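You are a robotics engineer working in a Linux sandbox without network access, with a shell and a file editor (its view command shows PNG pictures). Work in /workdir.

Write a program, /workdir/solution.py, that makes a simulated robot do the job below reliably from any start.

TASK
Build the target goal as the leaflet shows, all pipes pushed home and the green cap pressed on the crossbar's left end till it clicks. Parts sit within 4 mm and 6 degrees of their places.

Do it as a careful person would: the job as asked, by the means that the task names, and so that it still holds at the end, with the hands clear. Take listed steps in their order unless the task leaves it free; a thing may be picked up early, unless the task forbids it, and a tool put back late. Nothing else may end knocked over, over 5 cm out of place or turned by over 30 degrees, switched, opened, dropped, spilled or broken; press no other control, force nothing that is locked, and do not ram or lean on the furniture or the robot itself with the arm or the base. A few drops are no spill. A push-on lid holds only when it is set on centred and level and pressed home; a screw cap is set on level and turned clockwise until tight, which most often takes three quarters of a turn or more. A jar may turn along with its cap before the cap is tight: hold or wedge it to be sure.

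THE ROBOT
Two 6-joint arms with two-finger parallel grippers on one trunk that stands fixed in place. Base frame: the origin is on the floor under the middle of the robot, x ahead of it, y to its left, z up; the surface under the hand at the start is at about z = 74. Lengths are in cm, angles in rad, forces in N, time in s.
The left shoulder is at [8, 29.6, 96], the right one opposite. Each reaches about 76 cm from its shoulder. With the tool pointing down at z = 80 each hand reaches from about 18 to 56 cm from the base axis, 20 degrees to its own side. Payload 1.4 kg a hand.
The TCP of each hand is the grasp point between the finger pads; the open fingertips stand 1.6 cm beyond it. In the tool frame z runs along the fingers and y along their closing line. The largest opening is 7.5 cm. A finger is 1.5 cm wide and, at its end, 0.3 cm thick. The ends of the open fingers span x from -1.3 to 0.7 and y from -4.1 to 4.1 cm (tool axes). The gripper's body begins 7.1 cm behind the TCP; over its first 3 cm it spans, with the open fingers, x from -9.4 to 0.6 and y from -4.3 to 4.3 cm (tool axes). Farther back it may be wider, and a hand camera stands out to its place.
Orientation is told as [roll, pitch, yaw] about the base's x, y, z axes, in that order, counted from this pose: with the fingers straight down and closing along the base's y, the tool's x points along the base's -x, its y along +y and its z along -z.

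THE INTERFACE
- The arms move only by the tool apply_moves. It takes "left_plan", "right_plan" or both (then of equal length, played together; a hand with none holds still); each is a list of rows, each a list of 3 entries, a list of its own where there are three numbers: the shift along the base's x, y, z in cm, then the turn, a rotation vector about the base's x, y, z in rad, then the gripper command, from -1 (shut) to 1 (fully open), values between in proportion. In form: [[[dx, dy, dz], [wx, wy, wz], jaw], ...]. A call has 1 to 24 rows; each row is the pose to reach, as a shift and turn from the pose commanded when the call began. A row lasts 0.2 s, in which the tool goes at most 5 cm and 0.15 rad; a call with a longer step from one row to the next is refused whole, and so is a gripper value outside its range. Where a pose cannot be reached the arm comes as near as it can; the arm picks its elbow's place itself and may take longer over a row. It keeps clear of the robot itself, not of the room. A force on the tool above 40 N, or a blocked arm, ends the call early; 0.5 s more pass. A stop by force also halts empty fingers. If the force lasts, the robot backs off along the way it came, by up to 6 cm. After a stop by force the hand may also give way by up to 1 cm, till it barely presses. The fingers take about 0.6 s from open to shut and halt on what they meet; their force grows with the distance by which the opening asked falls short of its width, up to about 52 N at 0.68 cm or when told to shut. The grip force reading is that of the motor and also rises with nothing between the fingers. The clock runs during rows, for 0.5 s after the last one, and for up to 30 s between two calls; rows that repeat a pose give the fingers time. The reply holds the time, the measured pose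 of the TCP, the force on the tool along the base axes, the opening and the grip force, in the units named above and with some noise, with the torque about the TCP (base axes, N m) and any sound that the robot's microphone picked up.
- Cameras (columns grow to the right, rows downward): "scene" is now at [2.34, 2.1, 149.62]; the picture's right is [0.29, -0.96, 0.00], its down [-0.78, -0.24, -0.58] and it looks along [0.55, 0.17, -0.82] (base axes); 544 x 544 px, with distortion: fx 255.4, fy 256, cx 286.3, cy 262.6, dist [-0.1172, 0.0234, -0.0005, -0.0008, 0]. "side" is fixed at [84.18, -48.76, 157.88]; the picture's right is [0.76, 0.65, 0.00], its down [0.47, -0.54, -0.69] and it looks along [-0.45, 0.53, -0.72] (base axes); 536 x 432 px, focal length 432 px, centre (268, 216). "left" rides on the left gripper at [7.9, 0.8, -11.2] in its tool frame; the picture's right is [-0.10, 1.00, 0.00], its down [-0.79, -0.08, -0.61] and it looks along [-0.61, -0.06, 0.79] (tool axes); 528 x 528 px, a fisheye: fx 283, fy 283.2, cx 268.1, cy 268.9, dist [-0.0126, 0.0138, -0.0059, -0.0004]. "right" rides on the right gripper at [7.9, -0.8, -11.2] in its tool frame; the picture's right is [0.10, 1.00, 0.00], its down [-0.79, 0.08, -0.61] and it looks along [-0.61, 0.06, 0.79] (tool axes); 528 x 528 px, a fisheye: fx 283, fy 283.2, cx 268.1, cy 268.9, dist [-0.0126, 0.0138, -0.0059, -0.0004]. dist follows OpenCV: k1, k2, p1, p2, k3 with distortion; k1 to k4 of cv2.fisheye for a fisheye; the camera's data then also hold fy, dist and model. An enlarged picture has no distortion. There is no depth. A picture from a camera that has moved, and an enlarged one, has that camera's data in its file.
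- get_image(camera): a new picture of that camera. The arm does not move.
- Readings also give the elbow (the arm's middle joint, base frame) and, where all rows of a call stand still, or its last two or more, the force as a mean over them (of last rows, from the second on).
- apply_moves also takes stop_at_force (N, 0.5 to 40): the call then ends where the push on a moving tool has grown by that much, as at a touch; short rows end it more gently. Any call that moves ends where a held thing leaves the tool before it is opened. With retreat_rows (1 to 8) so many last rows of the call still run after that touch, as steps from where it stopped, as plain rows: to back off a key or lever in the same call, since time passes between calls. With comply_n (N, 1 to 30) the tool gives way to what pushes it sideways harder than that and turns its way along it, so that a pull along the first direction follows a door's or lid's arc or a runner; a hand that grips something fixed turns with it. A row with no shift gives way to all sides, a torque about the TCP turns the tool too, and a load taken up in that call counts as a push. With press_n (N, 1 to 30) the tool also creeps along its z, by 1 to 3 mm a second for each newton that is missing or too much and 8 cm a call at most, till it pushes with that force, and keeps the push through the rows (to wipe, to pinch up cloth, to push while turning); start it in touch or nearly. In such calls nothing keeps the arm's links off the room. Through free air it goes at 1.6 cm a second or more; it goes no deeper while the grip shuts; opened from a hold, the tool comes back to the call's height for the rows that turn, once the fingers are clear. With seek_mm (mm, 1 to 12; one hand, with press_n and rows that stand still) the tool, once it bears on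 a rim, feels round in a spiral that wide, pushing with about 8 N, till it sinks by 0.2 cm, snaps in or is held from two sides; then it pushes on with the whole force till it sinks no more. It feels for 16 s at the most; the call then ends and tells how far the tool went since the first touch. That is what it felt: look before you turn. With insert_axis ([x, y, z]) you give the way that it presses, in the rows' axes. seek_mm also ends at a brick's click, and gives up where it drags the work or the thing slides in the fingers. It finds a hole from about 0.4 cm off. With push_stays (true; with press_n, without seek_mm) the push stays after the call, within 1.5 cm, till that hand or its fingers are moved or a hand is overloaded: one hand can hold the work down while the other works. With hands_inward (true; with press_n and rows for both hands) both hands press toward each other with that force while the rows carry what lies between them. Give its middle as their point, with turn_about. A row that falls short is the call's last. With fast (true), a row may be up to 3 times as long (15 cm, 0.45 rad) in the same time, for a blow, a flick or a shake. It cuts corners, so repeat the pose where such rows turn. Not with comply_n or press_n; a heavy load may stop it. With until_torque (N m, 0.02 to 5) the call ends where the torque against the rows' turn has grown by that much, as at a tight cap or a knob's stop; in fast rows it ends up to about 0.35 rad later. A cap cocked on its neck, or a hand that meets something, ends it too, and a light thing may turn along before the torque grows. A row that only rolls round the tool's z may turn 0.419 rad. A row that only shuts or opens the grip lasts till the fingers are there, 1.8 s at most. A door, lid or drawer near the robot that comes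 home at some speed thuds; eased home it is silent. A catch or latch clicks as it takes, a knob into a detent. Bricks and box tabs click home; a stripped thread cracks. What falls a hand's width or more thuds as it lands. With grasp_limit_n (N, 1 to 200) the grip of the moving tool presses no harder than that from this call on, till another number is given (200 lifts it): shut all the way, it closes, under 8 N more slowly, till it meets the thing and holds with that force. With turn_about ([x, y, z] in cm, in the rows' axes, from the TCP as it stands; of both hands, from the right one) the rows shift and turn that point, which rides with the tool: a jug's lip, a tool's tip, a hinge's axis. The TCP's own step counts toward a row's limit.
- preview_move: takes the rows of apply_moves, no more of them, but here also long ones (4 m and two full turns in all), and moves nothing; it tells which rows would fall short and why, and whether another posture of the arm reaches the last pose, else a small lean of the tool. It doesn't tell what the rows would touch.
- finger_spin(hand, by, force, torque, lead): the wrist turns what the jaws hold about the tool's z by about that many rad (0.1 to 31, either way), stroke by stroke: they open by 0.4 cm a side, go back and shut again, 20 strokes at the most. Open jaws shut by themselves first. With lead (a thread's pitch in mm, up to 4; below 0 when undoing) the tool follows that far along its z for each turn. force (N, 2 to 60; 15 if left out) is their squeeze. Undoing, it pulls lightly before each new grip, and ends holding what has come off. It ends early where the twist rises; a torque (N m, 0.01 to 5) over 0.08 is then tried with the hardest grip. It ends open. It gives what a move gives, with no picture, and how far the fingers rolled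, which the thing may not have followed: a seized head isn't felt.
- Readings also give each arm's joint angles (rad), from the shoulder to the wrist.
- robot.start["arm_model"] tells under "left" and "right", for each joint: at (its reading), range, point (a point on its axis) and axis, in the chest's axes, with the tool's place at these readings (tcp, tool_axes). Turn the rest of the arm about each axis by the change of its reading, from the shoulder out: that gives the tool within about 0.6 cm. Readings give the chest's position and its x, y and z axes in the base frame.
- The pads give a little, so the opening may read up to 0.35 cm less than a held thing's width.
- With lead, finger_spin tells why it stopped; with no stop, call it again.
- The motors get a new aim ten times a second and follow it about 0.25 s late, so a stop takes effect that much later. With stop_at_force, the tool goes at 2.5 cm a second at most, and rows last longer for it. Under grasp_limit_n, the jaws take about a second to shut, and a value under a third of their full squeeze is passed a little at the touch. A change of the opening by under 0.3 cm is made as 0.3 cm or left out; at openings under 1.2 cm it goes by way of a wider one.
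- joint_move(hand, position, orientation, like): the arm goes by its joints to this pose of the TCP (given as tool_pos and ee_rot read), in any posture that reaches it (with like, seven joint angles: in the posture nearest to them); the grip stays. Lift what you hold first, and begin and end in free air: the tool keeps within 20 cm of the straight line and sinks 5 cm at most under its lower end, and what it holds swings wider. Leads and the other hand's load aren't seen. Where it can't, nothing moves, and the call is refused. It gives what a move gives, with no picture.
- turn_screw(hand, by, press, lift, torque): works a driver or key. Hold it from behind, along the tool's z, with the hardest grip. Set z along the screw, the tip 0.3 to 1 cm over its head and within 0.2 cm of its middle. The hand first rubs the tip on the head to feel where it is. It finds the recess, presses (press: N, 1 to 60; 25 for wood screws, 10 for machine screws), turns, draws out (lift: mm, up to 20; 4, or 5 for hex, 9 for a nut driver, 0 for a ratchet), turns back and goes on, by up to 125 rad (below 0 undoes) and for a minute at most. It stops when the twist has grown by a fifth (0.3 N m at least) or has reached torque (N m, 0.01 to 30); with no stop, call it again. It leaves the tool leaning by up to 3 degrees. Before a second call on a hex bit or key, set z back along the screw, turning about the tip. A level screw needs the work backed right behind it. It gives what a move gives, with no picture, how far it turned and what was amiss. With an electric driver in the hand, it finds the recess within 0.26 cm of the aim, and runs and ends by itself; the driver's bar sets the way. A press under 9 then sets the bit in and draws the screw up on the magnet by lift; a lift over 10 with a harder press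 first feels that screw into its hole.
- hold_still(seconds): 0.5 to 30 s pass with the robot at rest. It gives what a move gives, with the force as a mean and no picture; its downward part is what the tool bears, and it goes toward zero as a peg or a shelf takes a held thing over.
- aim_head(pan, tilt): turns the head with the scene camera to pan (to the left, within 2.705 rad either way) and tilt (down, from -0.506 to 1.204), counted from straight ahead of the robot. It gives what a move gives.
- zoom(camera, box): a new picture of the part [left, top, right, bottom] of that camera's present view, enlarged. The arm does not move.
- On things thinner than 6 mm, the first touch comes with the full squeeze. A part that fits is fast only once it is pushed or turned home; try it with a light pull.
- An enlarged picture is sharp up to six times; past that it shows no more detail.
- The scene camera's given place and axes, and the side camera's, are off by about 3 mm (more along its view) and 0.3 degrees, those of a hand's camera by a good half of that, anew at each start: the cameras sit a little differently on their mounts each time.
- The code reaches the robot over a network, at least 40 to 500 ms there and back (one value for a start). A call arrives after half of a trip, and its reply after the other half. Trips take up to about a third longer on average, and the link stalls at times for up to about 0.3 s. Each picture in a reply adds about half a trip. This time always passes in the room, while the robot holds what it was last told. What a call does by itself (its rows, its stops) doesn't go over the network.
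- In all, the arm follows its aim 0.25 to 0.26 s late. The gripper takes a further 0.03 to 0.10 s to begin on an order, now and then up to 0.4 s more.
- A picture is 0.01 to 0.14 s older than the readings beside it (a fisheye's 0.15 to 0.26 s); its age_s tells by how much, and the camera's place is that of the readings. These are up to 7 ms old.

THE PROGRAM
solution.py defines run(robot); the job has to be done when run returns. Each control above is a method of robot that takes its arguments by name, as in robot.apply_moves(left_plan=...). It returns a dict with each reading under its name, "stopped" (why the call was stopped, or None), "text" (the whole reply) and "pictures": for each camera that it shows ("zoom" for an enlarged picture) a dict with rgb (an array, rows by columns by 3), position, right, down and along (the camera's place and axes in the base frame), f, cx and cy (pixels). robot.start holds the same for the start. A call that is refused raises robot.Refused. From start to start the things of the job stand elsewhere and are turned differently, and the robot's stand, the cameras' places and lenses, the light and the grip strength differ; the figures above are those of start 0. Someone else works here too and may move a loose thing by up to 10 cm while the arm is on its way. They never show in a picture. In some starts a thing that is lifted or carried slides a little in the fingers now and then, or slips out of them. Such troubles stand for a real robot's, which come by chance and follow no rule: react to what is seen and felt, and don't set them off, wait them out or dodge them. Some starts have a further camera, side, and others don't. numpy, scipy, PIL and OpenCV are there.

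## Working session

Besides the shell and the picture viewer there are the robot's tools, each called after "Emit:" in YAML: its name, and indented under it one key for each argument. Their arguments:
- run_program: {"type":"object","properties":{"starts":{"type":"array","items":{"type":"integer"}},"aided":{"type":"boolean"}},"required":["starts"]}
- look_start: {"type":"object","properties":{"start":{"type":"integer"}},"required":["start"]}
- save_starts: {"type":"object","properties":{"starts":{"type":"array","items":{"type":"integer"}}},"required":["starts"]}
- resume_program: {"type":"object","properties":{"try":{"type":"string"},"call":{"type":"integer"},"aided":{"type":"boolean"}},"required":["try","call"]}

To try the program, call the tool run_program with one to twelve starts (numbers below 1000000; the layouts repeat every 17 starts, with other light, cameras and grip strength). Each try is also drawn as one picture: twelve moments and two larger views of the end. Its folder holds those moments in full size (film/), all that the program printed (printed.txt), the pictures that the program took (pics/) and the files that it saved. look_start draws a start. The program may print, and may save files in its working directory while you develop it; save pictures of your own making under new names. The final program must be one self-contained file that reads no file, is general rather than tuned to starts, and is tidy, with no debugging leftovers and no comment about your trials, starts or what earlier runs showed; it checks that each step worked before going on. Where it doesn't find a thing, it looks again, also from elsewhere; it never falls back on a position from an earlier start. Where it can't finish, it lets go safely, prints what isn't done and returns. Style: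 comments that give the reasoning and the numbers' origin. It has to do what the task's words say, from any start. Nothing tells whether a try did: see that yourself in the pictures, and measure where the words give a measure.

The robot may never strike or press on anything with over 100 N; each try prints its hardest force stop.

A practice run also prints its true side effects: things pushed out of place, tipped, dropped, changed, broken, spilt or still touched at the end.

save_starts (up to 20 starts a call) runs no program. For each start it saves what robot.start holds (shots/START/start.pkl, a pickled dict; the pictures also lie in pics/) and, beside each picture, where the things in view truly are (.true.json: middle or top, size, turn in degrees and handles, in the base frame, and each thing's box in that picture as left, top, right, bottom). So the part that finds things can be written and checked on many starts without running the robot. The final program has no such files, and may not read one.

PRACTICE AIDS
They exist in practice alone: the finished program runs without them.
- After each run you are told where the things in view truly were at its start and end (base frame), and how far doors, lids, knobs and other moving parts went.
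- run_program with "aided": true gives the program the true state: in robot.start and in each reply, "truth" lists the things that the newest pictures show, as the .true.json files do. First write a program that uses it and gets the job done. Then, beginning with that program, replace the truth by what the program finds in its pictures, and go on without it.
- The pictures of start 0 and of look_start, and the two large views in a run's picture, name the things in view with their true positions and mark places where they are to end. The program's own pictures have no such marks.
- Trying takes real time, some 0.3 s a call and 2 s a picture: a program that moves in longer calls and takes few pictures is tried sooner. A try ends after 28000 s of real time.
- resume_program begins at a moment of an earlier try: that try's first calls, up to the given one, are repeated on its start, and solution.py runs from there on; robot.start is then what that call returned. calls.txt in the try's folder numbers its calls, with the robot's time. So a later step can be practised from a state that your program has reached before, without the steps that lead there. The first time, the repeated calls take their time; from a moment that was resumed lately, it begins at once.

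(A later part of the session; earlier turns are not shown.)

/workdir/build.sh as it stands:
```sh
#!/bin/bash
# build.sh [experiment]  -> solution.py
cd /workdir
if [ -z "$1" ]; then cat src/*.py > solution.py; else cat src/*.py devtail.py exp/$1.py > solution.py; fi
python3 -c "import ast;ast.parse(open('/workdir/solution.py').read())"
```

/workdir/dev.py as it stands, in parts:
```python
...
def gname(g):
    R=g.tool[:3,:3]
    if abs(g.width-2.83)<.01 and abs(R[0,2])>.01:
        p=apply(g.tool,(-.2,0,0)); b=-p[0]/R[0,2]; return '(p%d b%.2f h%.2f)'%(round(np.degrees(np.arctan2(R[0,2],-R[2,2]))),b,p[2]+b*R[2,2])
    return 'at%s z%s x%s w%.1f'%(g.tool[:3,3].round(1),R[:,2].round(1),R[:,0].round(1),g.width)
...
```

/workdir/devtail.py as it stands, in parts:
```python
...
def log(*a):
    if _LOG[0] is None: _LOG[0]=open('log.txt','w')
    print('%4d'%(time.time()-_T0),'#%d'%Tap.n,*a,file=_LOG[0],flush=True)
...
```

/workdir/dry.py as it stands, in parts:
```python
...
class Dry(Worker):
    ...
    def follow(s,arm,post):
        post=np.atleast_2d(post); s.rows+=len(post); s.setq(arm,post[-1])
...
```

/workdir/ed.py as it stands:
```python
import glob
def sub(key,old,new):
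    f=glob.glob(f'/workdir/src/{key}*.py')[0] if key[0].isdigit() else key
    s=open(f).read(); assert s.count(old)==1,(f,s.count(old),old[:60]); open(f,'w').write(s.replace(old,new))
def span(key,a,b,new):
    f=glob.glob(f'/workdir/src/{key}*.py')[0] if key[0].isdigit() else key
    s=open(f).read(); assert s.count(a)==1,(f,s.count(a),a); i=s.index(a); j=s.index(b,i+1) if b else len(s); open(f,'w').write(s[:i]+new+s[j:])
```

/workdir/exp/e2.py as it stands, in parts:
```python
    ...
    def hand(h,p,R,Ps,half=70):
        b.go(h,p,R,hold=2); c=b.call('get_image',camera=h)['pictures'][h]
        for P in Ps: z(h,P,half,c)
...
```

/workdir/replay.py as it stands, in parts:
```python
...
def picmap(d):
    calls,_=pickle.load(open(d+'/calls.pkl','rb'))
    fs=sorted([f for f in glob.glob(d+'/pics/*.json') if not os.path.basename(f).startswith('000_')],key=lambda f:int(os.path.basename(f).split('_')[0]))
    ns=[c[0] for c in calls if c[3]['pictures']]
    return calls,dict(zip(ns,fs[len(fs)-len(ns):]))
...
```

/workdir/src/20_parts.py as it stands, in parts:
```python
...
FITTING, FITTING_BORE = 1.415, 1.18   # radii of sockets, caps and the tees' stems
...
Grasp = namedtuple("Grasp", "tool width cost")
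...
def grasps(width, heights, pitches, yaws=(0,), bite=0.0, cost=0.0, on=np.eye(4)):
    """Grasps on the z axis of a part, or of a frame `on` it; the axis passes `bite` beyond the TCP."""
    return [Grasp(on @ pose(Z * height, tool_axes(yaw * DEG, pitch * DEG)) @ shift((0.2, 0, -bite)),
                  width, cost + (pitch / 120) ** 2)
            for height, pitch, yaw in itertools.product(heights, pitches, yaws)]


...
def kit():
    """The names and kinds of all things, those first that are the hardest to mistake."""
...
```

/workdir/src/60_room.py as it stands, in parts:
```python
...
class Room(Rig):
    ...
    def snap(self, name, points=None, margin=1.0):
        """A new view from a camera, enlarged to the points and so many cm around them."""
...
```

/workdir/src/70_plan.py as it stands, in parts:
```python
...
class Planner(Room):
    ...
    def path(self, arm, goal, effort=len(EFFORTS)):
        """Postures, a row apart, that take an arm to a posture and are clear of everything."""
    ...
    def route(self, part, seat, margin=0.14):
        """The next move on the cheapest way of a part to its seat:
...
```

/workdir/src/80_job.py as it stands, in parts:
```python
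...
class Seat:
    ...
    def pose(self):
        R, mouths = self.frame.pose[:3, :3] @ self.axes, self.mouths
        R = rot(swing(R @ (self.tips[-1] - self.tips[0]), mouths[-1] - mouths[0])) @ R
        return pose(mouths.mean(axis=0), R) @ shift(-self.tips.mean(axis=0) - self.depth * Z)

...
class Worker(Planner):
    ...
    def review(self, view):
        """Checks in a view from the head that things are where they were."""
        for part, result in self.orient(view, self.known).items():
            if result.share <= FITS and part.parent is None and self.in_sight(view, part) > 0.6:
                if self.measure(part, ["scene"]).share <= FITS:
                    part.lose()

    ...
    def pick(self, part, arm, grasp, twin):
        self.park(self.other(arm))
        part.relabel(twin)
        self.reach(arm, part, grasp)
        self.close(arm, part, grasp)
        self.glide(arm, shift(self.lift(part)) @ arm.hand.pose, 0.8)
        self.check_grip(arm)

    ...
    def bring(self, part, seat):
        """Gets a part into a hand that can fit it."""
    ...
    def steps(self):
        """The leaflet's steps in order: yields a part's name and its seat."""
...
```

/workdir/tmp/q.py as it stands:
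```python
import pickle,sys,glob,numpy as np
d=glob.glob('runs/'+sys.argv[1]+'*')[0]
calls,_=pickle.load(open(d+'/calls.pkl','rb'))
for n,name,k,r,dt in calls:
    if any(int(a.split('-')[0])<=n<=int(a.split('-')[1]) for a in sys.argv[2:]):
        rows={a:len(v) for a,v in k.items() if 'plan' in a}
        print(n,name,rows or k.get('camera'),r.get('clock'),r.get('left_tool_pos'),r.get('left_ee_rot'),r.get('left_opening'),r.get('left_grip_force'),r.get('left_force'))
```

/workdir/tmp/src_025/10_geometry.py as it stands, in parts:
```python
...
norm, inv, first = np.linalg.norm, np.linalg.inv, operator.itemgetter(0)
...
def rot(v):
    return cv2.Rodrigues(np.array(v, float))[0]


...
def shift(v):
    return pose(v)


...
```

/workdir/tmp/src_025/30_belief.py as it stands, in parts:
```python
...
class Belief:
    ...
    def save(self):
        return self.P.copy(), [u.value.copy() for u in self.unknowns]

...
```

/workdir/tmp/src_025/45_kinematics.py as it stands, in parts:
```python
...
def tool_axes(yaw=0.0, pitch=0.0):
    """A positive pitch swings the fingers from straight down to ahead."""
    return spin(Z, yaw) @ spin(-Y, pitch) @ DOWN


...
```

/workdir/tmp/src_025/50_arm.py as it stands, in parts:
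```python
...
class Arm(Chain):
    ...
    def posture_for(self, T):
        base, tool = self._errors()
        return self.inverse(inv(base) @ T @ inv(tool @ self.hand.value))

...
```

```bash
cd /workdir && cat > tmp/lastz.py <<'E'
from PIL import Image
import glob,sys,os
fs=sorted(glob.glob('runs/'+sys.argv[1]+'*/pics/*zoom.png'),key=lambda f:int(os.path.basename(f).split('_')[0]))[-int(sys.argv[2]):]
S=380 if len(fs)<=8 else 300;C=1560//S
im=Image.new('RGB',(S*C,S*((len(fs)+C-1)//C)))
for i,f in enumerate(fs): im.paste(Image.open(f).convert('RGB').crop((90,90,440,440)).resize((S,S)),(S*(i%C),S*(i//C)))
im.save('tmp/m.png')
E
python3 - 028 7 < tmp/lastz.py;  python3 - 028_start78 858-910 < tmp/q.py | grep apply | cut -c1-150
```

```text
859 apply_moves {'left_plan': 24} 1739.3 [34.86, -4.1, 111.23] [-1.236, -0.121, -0.203] 2.81 16.4 [-0.2, 0.6, -1.4]
860 apply_moves {'left_plan': 24} 1744.9 [43.46, 16.93, 97.57] [-0.023, 1.011, 1.484] 2.81 16.5 [-0.3, 0.1, 0.1]
861 apply_moves {'left_plan': 4} 1746.5 [42.65, 16.82, 96.05] [0.054, 0.955, 1.52] 2.81 15.8 [0.4, 0.6, -0.2]
862 apply_moves {'left_plan': 24} 1752.1 [36.42, -1.81, 110.43] [-1.221, 0.087, -0.112] 2.81 16.3 [1.3, -0.7, -0.7]
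863 apply_moves {'left_plan': 24} 1757.7 [31.21, -5.76, 81.26] [-0.04, -0.639, -1.019] 2.81 16.2 [0.2, -0.5, 1.2]
864 apply_moves {'left_plan': 3} 1759.1 [31.63, -5.51, 80.83] [-0.036, -0.639, -1.01] 2.81 16.0 [-0.5, 0.4, -0.3]
866 apply_moves {'left_plan': 24} 1765.1 [34.83, -4.08, 111.26] [-1.236, -0.124, -0.204] 2.81 16.8 [-0.2, 0.3, -2.0]
867 apply_moves {'left_plan': 24} 1770.7 [43.5, 17.0, 97.68] [-0.036, 1.011, 1.469] 2.81 16.0 [1.2, -0.3, 0.9]
868 apply_moves {'left_plan': 4} 1772.3 [42.62, 16.87, 96.12] [0.045, 0.953, 1.511] 2.81 16.1 [-0.7, -0.2, 0.0]
869 apply_moves {'left_plan': 24} 1777.9 [36.32, -1.92, 110.51] [-1.218, 0.093, -0.11] 2.81 16.2 [0.0, 0.3, -0.5]
870 apply_moves {'left_plan': 24} 1783.6 [30.85, -6.35, 82.02] [-0.047, -0.651, -1.028] 2.81 16.0 [0.1, 0.4, 1.4]
871 apply_moves {'left_plan': 4} 1785.2 [31.61, -5.48, 80.88] [-0.037, -0.633, -1.007] 2.81 16.0 [0.4, -0.1, 0.3]
873 apply_moves {'left_plan': 24} 1791.2 [34.83, -4.12, 111.29] [-1.236, -0.12, -0.206] 2.81 16.5 [0.2, -0.6, -0.6]
874 apply_moves {'left_plan': 24} 1796.8 [43.54, 17.0, 97.67] [-0.033, 1.01, 1.475] 2.81 16.0 [0.3, 0.4, 0.8]
875 apply_moves {'left_plan': 4} 1798.4 [42.6, 16.89, 96.13] [0.044, 0.956, 1.513] 2.81 16.1 [-1.2, -0.2, -0.4]
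876 apply_moves {'left_plan': 24} 1804.5 [37.47, -0.52, 109.6] [-1.198, 0.171, -0.056] 2.77 16.1 [1.0, -0.7, -1.1]
877 apply_moves {'left_plan': 24} 1810.1 [30.22, -6.96, 82.88] [-0.047, -0.66, -1.044] 2.77 16.3 [-0.5, -1.0, 1.5]
878 apply_moves {'left_plan': 5} 1811.9 [31.63, -5.38, 80.78] [-0.037, -0.632, -1.007] 2.77 16.3 [0.2, -0.1, -1.2]
880 apply_moves {'left_plan': 24} 1818.4 [34.54, -4.01, 111.81] [-1.245, -0.107, -0.208] 2.77 15.9 [-0.3, -0.3, -1.6]
881 apply_moves {'left_plan': 24} 1824.0 [43.55, 17.02, 97.67] [-0.031, 1.007, 1.479] 2.77 16.0 [0.7, 0.5, 1.1]
882 apply_moves {'left_plan': 4} 1825.8 [42.72, 16.91, 96.04] [0.054, 0.955, 1.524] 2.77 15.8 [-0.6, -0.5, 0.1]
883 apply_moves {'left_plan': 24} 1831.4 [37.54, -0.48, 109.63] [-1.196, 0.182, -0.054] 2.77 16.5 [-0.2, -0.1, -0.3]
884 apply_moves {'left_plan': 24} 1837.0 [30.95, -6.44, 82.17] [-0.04, -0.653, -1.035] 2.77 16.4 [0.1, -0.7, -0.1]
885 apply_moves {'left_plan': 4} 1838.6 [31.68, -5.45, 80.92] [-0.035, -0.632, -1.012] 2.77 16.0 [-0.6, 0.3, 0.3]
887 apply_moves {'left_plan': 24} 1844.9 [34.61, -4.02, 111.45] [-1.239, -0.108, -0.208] 2.77 16.6 [0.1, -0.3, -1.6]
888 apply_moves {'left_plan': 24} 1850.5 [43.54, 16.98, 97.67] [-0.025, 1.009, 1.483] 2.77 16.1 [1.1, -0.2, 1.0]
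889 apply_moves {'left_plan': 4} 1852.6 [42.71, 16.84, 96.09] [0.054, 0.955, 1.522] 2.77 16.6 [0.2, 0.9, -0.1]
890 apply_moves {'left_plan': 24} 1858.2 [36.46, -1.86, 110.46] [-1.218, 0.087, -0.115] 2.77 16.6 [0.7, -1.1, -0.5]
891 apply_moves {'left_plan': 24} 1863.8 [31.03, -6.32, 82.2] [-0.042, -0.653, -1.03] 2.77 16.1 [-0.1, 0.0, -0.7]
892 apply_moves {'left_plan': 4} 1865.4 [31.67, -5.39, 80.84] [-0.037, -0.632, -1.011] 2.77 16.1 [1.0, 0.2, 0.5]
894 apply_moves {'left_plan': 24} 1871.7 [34.63, -4.1, 111.67] [-1.241, -0.112, -0.211] 2.77 16.6 [-0.9, -0.4, -0.5]
895 apply_moves {'left_plan': 24} 1877.3 [43.47, 17.04, 97.55] [-0.037, 1.007, 1.471] 2.77 16.0 [-1.1, -0.4, 0.3]
896 apply_moves {'left_plan': 4} 1878.8 [42.7, 16.88, 96.14] [0.047, 0.954, 1.514] 2.77 16.3 [-0.3, 0.0, -0.5]
897 apply_moves {'left_plan': 24} 1885.0 [37.59, -0.54, 109.64] [-1.199, 0.169, -0.054] 2.77 16.4 [0.1, -0.9, -1.9]
898 apply_moves {'left_plan': 24} 1890.5 [30.34, -7.01, 82.89] [-0.051, -0.663, -1.047] 2.77 16.1 [0.1, -0.2, 1.8]
899 apply_moves {'left_plan': 5} 1892.3 [31.59, -5.5, 80.91] [-0.037, -0.635, -1.011] 2.77 16.0 [-0.1, 0.8, -0.3]
901 apply_moves {'left_plan': 24} 1898.8 [34.54, -4.02, 111.52] [-1.242, -0.099, -0.211] 2.77 15.8 [-0.3, -0.3, -1.2]
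902 apply_moves {'left_plan': 24} 1904.4 [43.5, 17.02, 97.62] [-0.03, 1.011, 1.479] 2.77 16.4 [-0.4, -0.6, 1.6]
903 apply_moves {'left_plan': 4} 1906.0 [42.73, 16.85, 96.08] [0.049, 0.957, 1.515] 2.77 16.0 [0.1, 0.0, 0.6]
904 apply_moves {'left_plan': 24} 1911.6 [36.42, -1.9, 110.38] [-1.216, 0.091, -0.112] 2.77 15.9 [-0.3, 0.6, -0.5]
905 apply_moves {'left_plan': 24} 1916.4 [28.79, -10.31, 90.51] [-0.414, -0.693, -0.808] 0.94 0.1 [-0.5, -0.5, 0.4]
```

View /workdir/tmp/m.png

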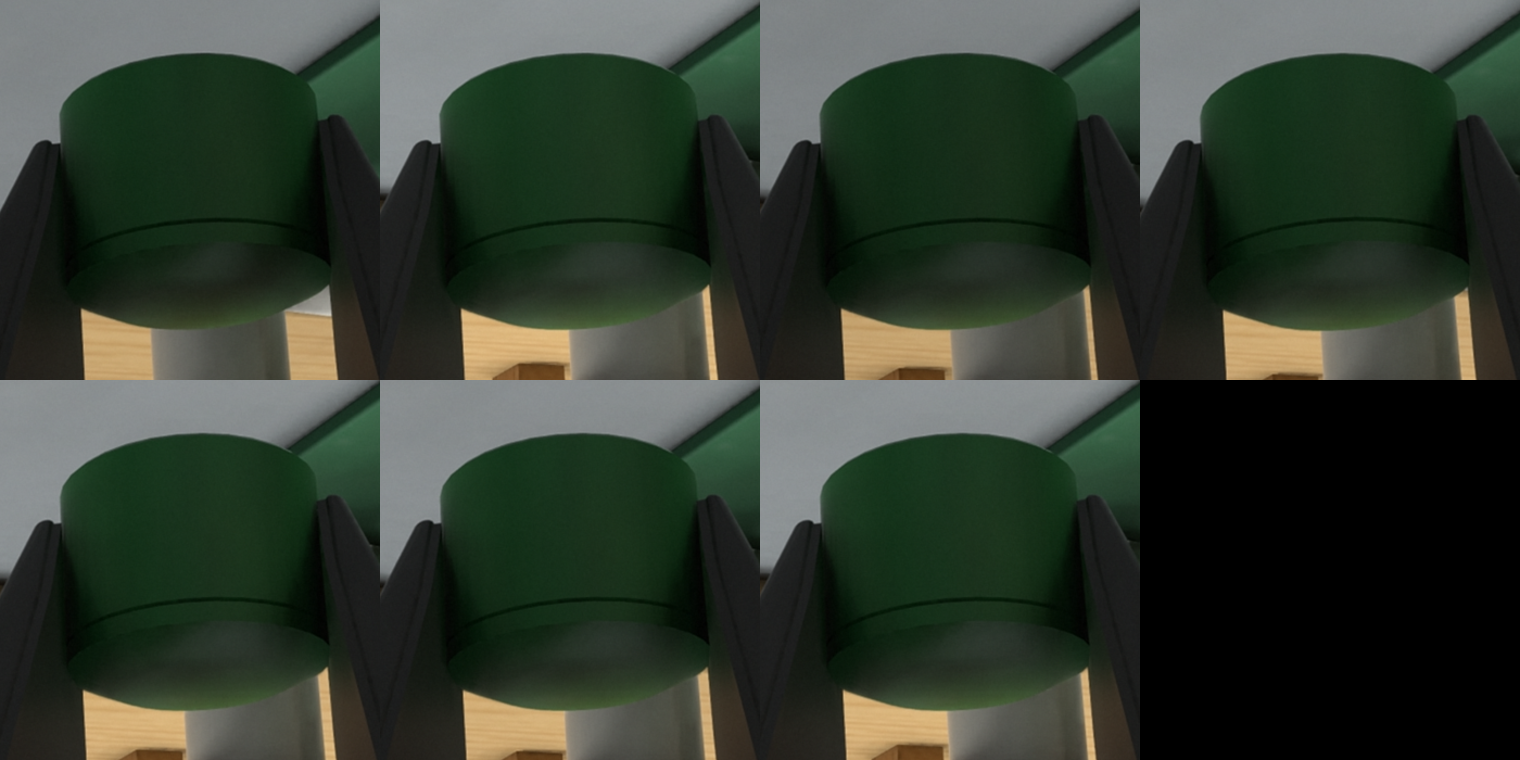

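```bash
cd /workdir && cat > exp/g1.py <<'E'
SQ=200;TRIPS=12
G=grasps(2*FITTING,[1.25],(30,37),bite=0.75)
def experiment(robot,job,tag):
    for p,(n,k) in zip(job.parts,kit()): p.kind=k._replace(squeeze=SQ)
    name,seat=list(job.steps())[-1]; job.seat=seat
    part=[p for p in job.parts if p.name==name][0]
    part.kind=part.kind._replace(grasps=G)
    job.review(job.snap("scene", [part.centre for part in job.pieces], 10))
    job.bring(part,seat); arm=part.holder
    print(gname(Grasp(inv(part.value),0,0)))
    q0=arm.q; far=arm.posture_for(shift(seat.lift+1.5*seat.pose[:3,2])@seat.pose@inv(part.value))
    P=job.path(arm,far); ops=[]
    try:
        for i in range(TRIPS):
            if i%4==0: job.snap(arm.name,[part.centre],3)
            job.follow(arm,P); ops.append(arm.opening); job.follow(arm,P[::-1]); ops.append(arm.opening)
        job.snap(arm.name,[part.centre],3)
    except Setback as e: print('DROP',arm.hand.pose[:3,3],robot.last['clock'])
    print(len(P),ops)
E
./build.sh g1
```

```text
(no output)
```

Emit:
resume_program:
  try: "026_start78"
  call: 830
  aided: true

```text
start 78: the program ran to its end; ended at 1736 s after 31 calls; force stops 0; side effects: none; picture: runs/029_start78/film.png
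truly, at the start (base frame, cm): goal frame middle [46.0, -6.0, 76.9], turned -96.0 degrees; long pipe middle [37.5, 23.1, 76.9], turned -90.0 degrees; short pipe middle [56.0, 23.2, 76.9], turned -90.0 degrees; post pad middle [32.5, 34.3, 80.1], turned 24.0 degrees; tee fitting middle [31.8, -28.0, 77.3], turned -90.0 degrees; slip cap middle [44.7, -28.4, 75.7], turned 167.0 degrees; long pipe middle [37.5, 17.6, 76.9], turned -90.0 degrees; short pipe middle [56.0, 17.7, 76.9], turned -90.0 degrees; post pad middle [42.4, 34.8, 80.1], turned 175.0 degrees; tee fitting middle [39.3, -28.0, 77.3], turned -90.0 degrees; slip cap middle [50.2, -32.4, 75.7], turned 180.0 degrees; net panel middle [44.8, -43.5, 78.6], turned 0.0 degrees; yellow target middle [44.8, -36.5, 78.4], turned -90.0 degrees; blue target middle [54.8, -36.5, 80.4], turned -90.0 degrees; orange target middle [34.8, -36.5, 78.4], turned -90.0 degrees; crossbar middle [45.9, 28.7, 76.9], turned -90.0 degrees
truly, at the end (base frame, cm): goal frame middle [46.0, -6.0, 76.9], turned -96.0 degrees; post pad middle [38.9, -17.8, 85.4], turned -85.0 degrees; tee fitting middle [38.8, -17.8, 94.2], turned -96.0 degrees; slip cap middle [53.2, 5.9, 89.2], turned 129.0 degrees; post pad middle [41.3, 7.1, 85.4], turned 112.0 degrees; tee fitting middle [41.3, 7.1, 94.2], turned -96.0 degrees; slip cap middle [50.8, -19.0, 89.2], turned -79.0 degrees; net panel middle [52.0, -6.6, 83.9], turned 84.0 degrees; yellow target middle [46.2, 0.8, 78.2], turned -96.0 degrees; blue target middle [45.5, -6.0, 80.2], turned -96.0 degrees; orange target middle [44.8, -12.7, 78.2], turned 84.0 degrees; crossbar middle [40.0, -5.6, 95.3], turned -6.0 degrees; end cap middle [37.5, -9.2, 75.6], turned 76.0 degrees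; parts tray middle [44.8, -35.0, 75.2], turned -90.0 degrees; parts tray middle [45.9, 26.1, 75.4], turned -91.0 degrees
at[ 0.  -0.7  1.8] z[-0.   0.6 -0.8] x[-0.  -0.8 -0.6] w0.0
DROP [ 31.66  -4.5  103.74] 1735.8
48 []
```

```bash
cd /workdir && python3 - 029_start78 856-870 < tmp/q.py | grep apply | cut -c1-150; grep REPLY runs/029*/log.txt | cut -c1-100; cat > exp/g1.py <<'E'
SQ=200
def trips(job,arm,P,n,tag):
    ops=[]
    try:
        for i in range(n):
            job.follow(arm,P); ops.append(arm.opening); job.follow(arm,P[::-1]); ops.append(arm.opening)
    finally: print(tag,len(P),ops,arm.hand.pose[:3,3],job.robot.last['clock'])
def slow(P,k): return np.array([np.interp(np.arange(0,len(P)-.99,1/k),np.arange(len(P)),q) for q in P.T]).T
def experiment(robot,job,tag):
    for p,(n,k) in zip(job.parts,kit()): p.kind=k._replace(squeeze=SQ)
    name,seat=list(job.steps())[-1]; job.seat=seat
    part=[p for p in job.parts if p.name==name][0]
    job.review(job.snap("scene", [part.centre for part in job.pieces], 10))
    job.pick(part,*job.route(part,seat)[1:]); arm=part.holder
    T=pose((40,-30,104),rot(X*1.1)@tool_axes(0,0.2))
    trips(job,arm,job.path(arm,arm.posture_for(T)),6,'right')
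    job.bring(part,seat); arm=part.holder
    far=arm.posture_for(shift(seat.lift+1.5*seat.pose[:3,2])@seat.pose@inv(part.value))
    P=job.path(arm,far)
    trips(job,arm,slow(P,3),2,'left slow')
    trips(job,arm,P,4,'left fast')
E
./build.sh g1
```

```text
857 apply_moves {'left_plan': 5} 1726.4 [31.77, -5.18, 75.55] [-0.031, -0.623, -1.0] 2.73 54.0 [-0.9, 0.4, 0.5]
858 apply_moves {'left_plan': 9} 1729.0 [31.82, -5.15, 80.03] [-0.03, -0.623, -1.007] 2.75 53.8 [0.3, -0.7, -0.9]
861 apply_moves {'left_plan': 24} 1735.8 [32.36, -4.02, 103.67] [-0.061, -0.602, -0.944] 0.0 40.0 [1.5, -2.7, 0.1]
  93 #861   REPLY ['heard: thud', 'stopped in row 21 (left hand): the held thing left the tool; the 
```

Emit:
resume_program:
  try: "026_start78"
  call: 830
  aided: true

```text
start 78: the program ran to its end; ended at 1688 s after 16 calls; force stops 0; side effects: goal end is still touched; picture: runs/030_start78/film.png
truly, at the start (base frame, cm): goal frame middle [46.0, -6.0, 76.9], turned -96.0 degrees; long pipe middle [37.5, 23.1, 76.9], turned -90.0 degrees; short pipe middle [56.0, 23.2, 76.9], turned -90.0 degrees; post pad middle [32.5, 34.3, 80.1], turned 24.0 degrees; tee fitting middle [31.8, -28.0, 77.3], turned -90.0 degrees; slip cap middle [44.7, -28.4, 75.7], turned 167.0 degrees; long pipe middle [37.5, 17.6, 76.9], turned -90.0 degrees; short pipe middle [56.0, 17.7, 76.9], turned -90.0 degrees; post pad middle [42.4, 34.8, 80.1], turned 175.0 degrees; tee fitting middle [39.3, -28.0, 77.3], turned -90.0 degrees; slip cap middle [50.2, -32.4, 75.7], turned 180.0 degrees; net panel middle [44.8, -43.5, 78.6], turned 0.0 degrees; yellow target middle [44.8, -36.5, 78.4], turned -90.0 degrees; blue target middle [54.8, -36.5, 80.4],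 turned -90.0 degrees; orange target middle [34.8, -36.5, 78.4], turned -90.0 degrees; crossbar middle [45.9, 28.7, 76.9], turned -90.0 degrees
truly, at the end (base frame, cm): goal frame middle [46.0, -6.0, 76.9], turned -96.0 degrees; long pipe middle [38.8, -17.8, 85.4], turned 72.0 degrees; post pad middle [38.9, -17.8, 85.4], turned -85.0 degrees; tee fitting middle [38.8, -17.8, 94.2], turned -96.0 degrees; slip cap middle [53.2, 5.9, 89.2], turned 129.0 degrees; long pipe middle [41.3, 7.0, 85.4], turned 130.0 degrees; post pad middle [41.3, 7.1, 85.4], turned 112.0 degrees; tee fitting middle [41.3, 7.1, 94.2], turned -96.0 degrees; slip cap middle [50.8, -19.0, 89.2], turned -79.0 degrees; net panel middle [52.0, -6.6, 83.9], turned 84.0 degrees; yellow target middle [46.2, 0.8, 78.2], turned -96.0 degrees; blue target middle [45.5, -6.0, 80.2], turned -96.0 degrees; orange target middle [44.8, -12.7, 78.2], turned 84.0 degrees; crossbar middle [40.0, -5.6, 95.3], turned -6.0 degrees; end cap middle [42.3, -29.0, 99.3], turned -2.0 degrees; parts tray middle [44.8, -35.0, 75.2], turned -90.0 degrees
right 16 [] [ 41.79 -30.06  99.66] 1687.9
^^^^^^^^^
  File "solution.py", line 1245, in send
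    raise Setback(reply["stopped"] or "the arm fell short")
<run_path>.Setback: the arm fell short
```

```bash
cd /workdir && python3 - <<'E'
from ed import *
sub('exp/g1.py','job.path(arm,arm.posture_for(T))','job.path(arm,np.array([0.1,0.15,1.3,1.2,2.0,1.2]))')
E
./build.sh g1
```

```text
(no output)
```

Emit:
resume_program:
  try: "026_start78"
  call: 830
  aided: true

```text
start 78: the program ran to its end; ended at 2051 s after 103 calls; force stops 0; side effects: goal end is still touched; picture: runs/031_start78/film.png
truly, at the start (base frame, cm): goal frame middle [46.0, -6.0, 76.9], turned -96.0 degrees; long pipe middle [37.5, 23.1, 76.9], turned -90.0 degrees; short pipe middle [56.0, 23.2, 76.9], turned -90.0 degrees; post pad middle [32.5, 34.3, 80.1], turned 24.0 degrees; tee fitting middle [31.8, -28.0, 77.3], turned -90.0 degrees; slip cap middle [44.7, -28.4, 75.7], turned 167.0 degrees; long pipe middle [37.5, 17.6, 76.9], turned -90.0 degrees; short pipe middle [56.0, 17.7, 76.9], turned -90.0 degrees; post pad middle [42.4, 34.8, 80.1], turned 175.0 degrees; tee fitting middle [39.3, -28.0, 77.3], turned -90.0 degrees; slip cap middle [50.2, -32.4, 75.7], turned 180.0 degrees; net panel middle [44.8, -43.5, 78.6], turned 0.0 degrees; yellow target middle [44.8, -36.5, 78.4], turned -90.0 degrees; blue target middle [54.8, -36.5, 80.4], turned -90.0 degrees; orange target middle [34.8, -36.5, 78.4], turned -90.0 degrees; crossbar middle [45.9, 28.7, 76.9], turned -90.0 degrees
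truly, at the end (base frame, cm): goal frame middle [46.0, -6.0, 76.9], turned -96.0 degrees; post pad middle [38.9, -17.8, 85.4], turned -85.0 degrees; tee fitting middle [38.8, -17.8, 94.2], turned -96.0 degrees; slip cap middle [53.2, 5.9, 89.2], turned 129.0 degrees; post pad middle [41.3, 7.1, 85.4], turned 112.0 degrees; tee fitting middle [41.3, 7.1, 94.2], turned -96.0 degrees; slip cap middle [50.8, -19.0, 89.2], turned -79.0 degrees; net panel middle [52.0, -6.6, 83.9], turned 84.0 degrees; yellow target middle [46.2, 0.8, 78.2], turned -96.0 degrees; blue target middle [45.5, -6.0, 80.2], turned -96.0 degrees; orange target middle [44.8, -12.7, 78.2], turned 84.0 degrees; crossbar middle [40.0, -5.6, 95.3], turned -6.0 degrees; end cap middle [32.0, -6.0, 80.0], turned 17.0 degrees; parts tray middle [44.8, -35.0, 75.2], turned -90.0 degrees; parts tray middle [45.9, 26.1, 75.4], turned -91.0 degrees
right 16 [2.76, 2.76, 2.76, 2.76, 2.76, 2.76, 2.76, 2.76, 2.76, 2.76, 2.76, 2.75] [ 59.62 -26.9   81.44] 1761.3
left slow 127 [2.75, 2.75, 2.75, 2.73] [31.28 -5.48 81.06] 1939.9
left fast 43 [2.73, 2.73, 2.71, 2.71, 2.71, 2.71, 2.71, 2.71] [31.25 -5.38 80.77] 2051.2
```

```bash
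cd /workdir && cat > tmp/q2.py <<'E'
import pickle,sys,glob,numpy as np
for run in sys.argv[1:]:
  d=glob.glob('runs/'+run+'*')[0]; print(d)
  calls,_=pickle.load(open(d+'/calls.pkl','rb'))
  for n,name,k,r,dt in calls:
    if 'left_ee_rot' in r: rot=r['left_ee_rot'],r['left_opening'],r['right_ee_rot'],r['right_opening']
    for t in r.get('truth') or []:
        if t['name']=='end cap' and n>830 and name!='apply_moves' and n<905: print(n,name,t['centre'],t['yaw'],t['tilt'],rot); last=t
print(last)
E
python3 - 028 026_start78 < tmp/q2.py
```

```text
runs/028_start78Traceback (most recent call last):
  File "<stdin>", line 8, in <module>
NameError: name 'rot' is not defined
```

```bash
cd /workdir && sed -i '1a rot=None' tmp/q2.py; python3 - 028 026_start78 < tmp/q2.py | cut -c1-130
```

```text
runs/028_start78
831 zoom [60.6, -26.5, 75.7] -5.0 0 None
836 zoom [60.6, -26.5, 75.7] -5.0 0 ([-0.007, -1.318, 0.148], 5.71, [0.031, -0.55, 0.183], 4.53)
838 zoom [60.6, -26.5, 75.7] -5.0 0 ([-0.007, -1.318, 0.148], 5.71, [0.019, -0.545, 0.131], 4.53)
841 get_image [60.6, -26.6, 80.1] -5.0 0 ([-0.007, -1.318, 0.148], 5.71, [0.019, -0.548, 0.129], 2.76)
844 get_image [31.7, -6.2, 78.2] 29.0 2 ([-0.007, -1.318, 0.148], 5.71, [0.035, -0.576, 0.717], 2.76)
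852 zoom [32.0, -5.9, 75.1] 29.0 0 ([-0.039, -0.614, -0.995], 4.62, [0.201, -1.363, -0.381], 4.56)
854 zoom [32.0, -5.9, 75.1] 29.0 0 ([-0.032, -0.623, -0.998], 4.62, [0.201, -1.363, -0.381], 4.56)
857 get_image [32.2, -5.9, 79.7] 29.0 0 ([-0.031, -0.629, -1.0], 2.81, [0.201, -1.363, -0.381], 4.56)
858 zoom [32.2, -5.9, 79.7] 29.0 0 ([-0.031, -0.629, -1.0], 2.81, [0.201, -1.363, -0.381], 4.56)
865 zoom [31.7, -6.4, 80.2] 28.0 1 ([-0.036, -0.639, -1.01], 2.81, [0.201, -1.363, -0.379], 4.56)
872 zoom [31.7, -6.4, 80.3] 28.0 1 ([-0.037, -0.633, -1.007], 2.81, [0.201, -1.363, -0.379], 4.56)
879 zoom [31.8, -6.3, 80.1] 20.0 1 ([-0.037, -0.632, -1.007], 2.77, [0.201, -1.363, -0.379], 4.56)
886 zoom [31.8, -6.3, 80.3] 19.0 1 ([-0.035, -0.632, -1.012], 2.77, [0.201, -1.363, -0.379], 4.56)
893 zoom [31.8, -6.3, 80.2] 19.0 1 ([-0.037, -0.632, -1.011], 2.77, [0.201, -1.363, -0.379], 4.56)
900 zoom [31.8, -6.4, 80.3] 19.0 1 ([-0.037, -0.635, -1.011], 2.77, [0.201, -1.363, -0.379], 4.56)
runs/026_start78
{'name': 'end cap', 'centre': [31.8, -6.4, 80.3], 'size': [2.9, 2.9, 2.2], 'yaw': 19.0, 'tilt': 1, 'foot_top_z': [79.1, 81.5]}
```

```bash
cd /workdir && cat > tmp/pairs.py <<'E'
import sys,re; from replay import picmap; import glob
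from PIL import Image,ImageDraw
import numpy as np
d=glob.glob('runs/'+sys.argv[1]+'*')[0]
calls,pm=picmap(d); held={'left':None,'right':None}; pairs=[]
for n,name,k,r,dt in calls:
    for s in held:
        p=k.get(s+'_plan')
        if p:
            if p[-1][2]==-1:
                if held[s] is None: held[s]=[]
            else:
                if held[s] and len(held[s])>1: pairs.append(held[s][:2])
                held[s]=None
        if name=='get_image' and k['camera']==s and held[s] is not None: held[s].append(n)
S=260
im=Image.new('RGB',(S*6,S*((len(pairs)+5)//6)))
import cv2
for i,(a,b) in enumerate(pairs):
    A,B=[np.array(Image.open(pm[n][:-4]+'png').convert('L').crop((188,165,348,325)).resize((S,S),Image.LANCZOS)).astype(np.float32) for n in(a,b)]
    def ed(A):
        A=np.log(cv2.GaussianBlur(A,(0,0),1)+15); return np.clip(np.hypot(cv2.Sobel(A,-1,1,0),cv2.Sobel(A,-1,0,1))*500,0,255).astype(np.uint8)
    p=Image.fromarray(np.dstack([ed(A),ed(B),ed(B)])); ImageDraw.Draw(p).text((2,2),'%d %d'%(a,b),fill='yellow'); im.paste(p,(i%6*S,i//6*S))
im.save('tmp/m.png')
E
python3 - 026_start78 < tmp/pairs.py
```

```text
(no output)
```

View /workdir/tmp/m.png

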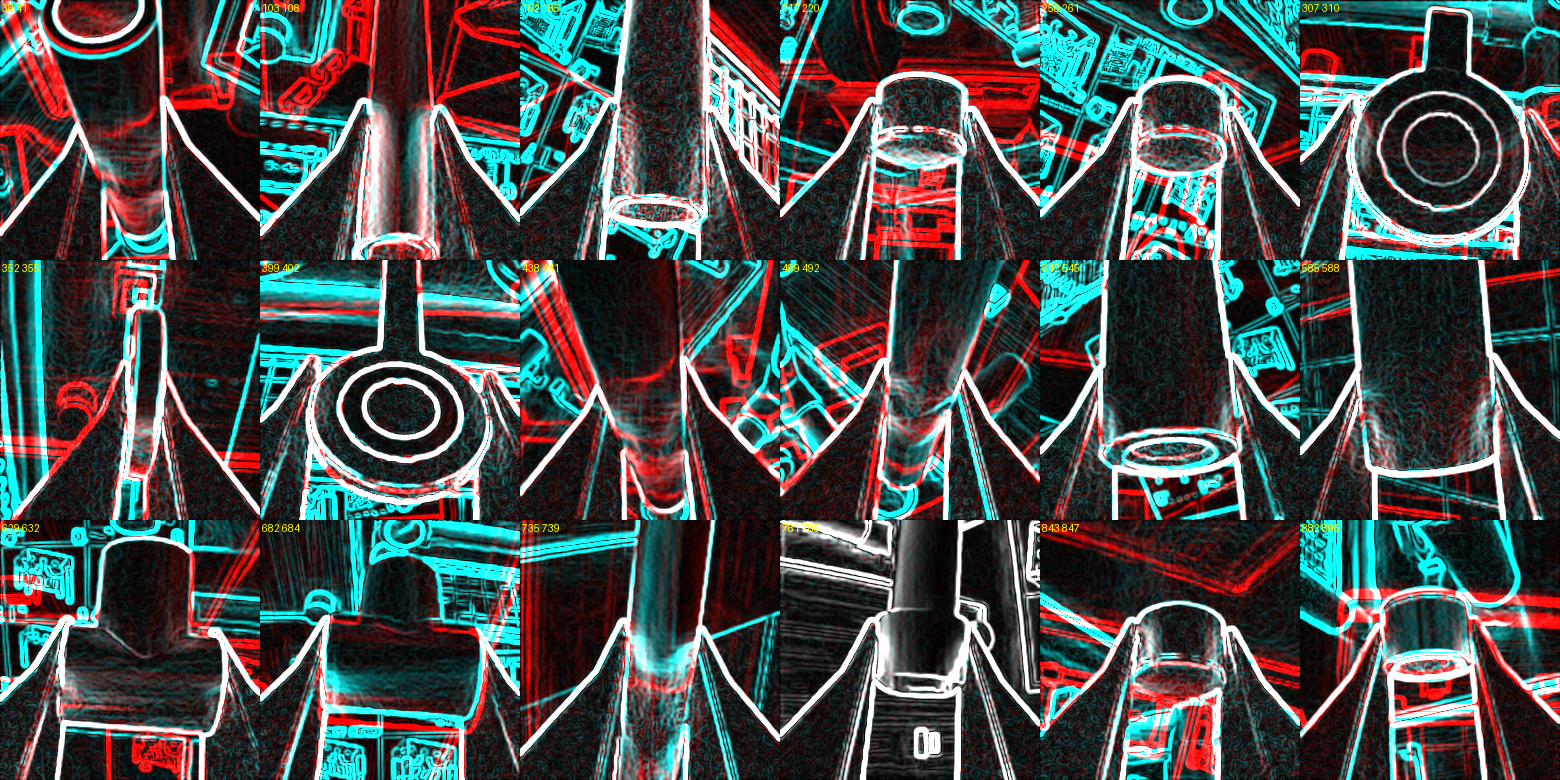

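```bash
cd /workdir && cat > tmp/pairs2.py <<'E'
import sys,re; from replay import picmap; import glob,cv2
from PIL import Image,ImageDraw
import numpy as np
res=[]
def ed(A):
    A=np.log(cv2.GaussianBlur(A,(0,0),1)+15); return np.clip(np.hypot(cv2.Sobel(A,-1,1,0),cv2.Sobel(A,-1,0,1))*500,0,255).astype(np.uint8)
S=128
for d in sorted(glob.glob('runs/02[56]*')):
  if '78' in d: continue
  calls,pm=picmap(d); held={'left':None,'right':None}; pairs=[]
  for n,name,k,r,dt in calls:
    for s in held:
        p=k.get(s+'_plan')
        if p:
            if p[-1][2]==-1:
                if held[s] is None: held[s]=[]
            else:
                if held[s] and len(held[s])>1 and held[s][1]-held[s][0]<16: pairs.append(held[s][:2])
                held[s]=None
        if name=='get_image' and k['camera']==s and held[s] is not None: held[s].append(n)
  for a,b in pairs:
    if b-a<2: continue
    A,B=[np.array(Image.open(pm[n][:-4]+'png').convert('L').crop((188,150,348,340)).resize((240,285),Image.LANCZOS)).astype(np.float32) for n in(a,b)]
    p=Image.fromarray(np.dstack([ed(A),ed(B),ed(B)])).resize((S,152),Image.LANCZOS); ImageDraw.Draw(p).rectangle((0,0,44,11),fill='black'); ImageDraw.Draw(p).text((2,0),'%s %d'%(d[-2:],a),fill='yellow'); res.append(p)
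h=(len(res)+1)//2
for k,rs in enumerate((res[:h],res[h:])):
    im=Image.new('RGB',(S*12,152*((len(rs)+11)//12)))
    for i,p in enumerate(rs): im.paste(p,(i%12*S,i//12*152))
    im.save('tmp/m%d.png'%k)
E
python3 - < tmp/pairs2.py
```

```text
(no output)
```

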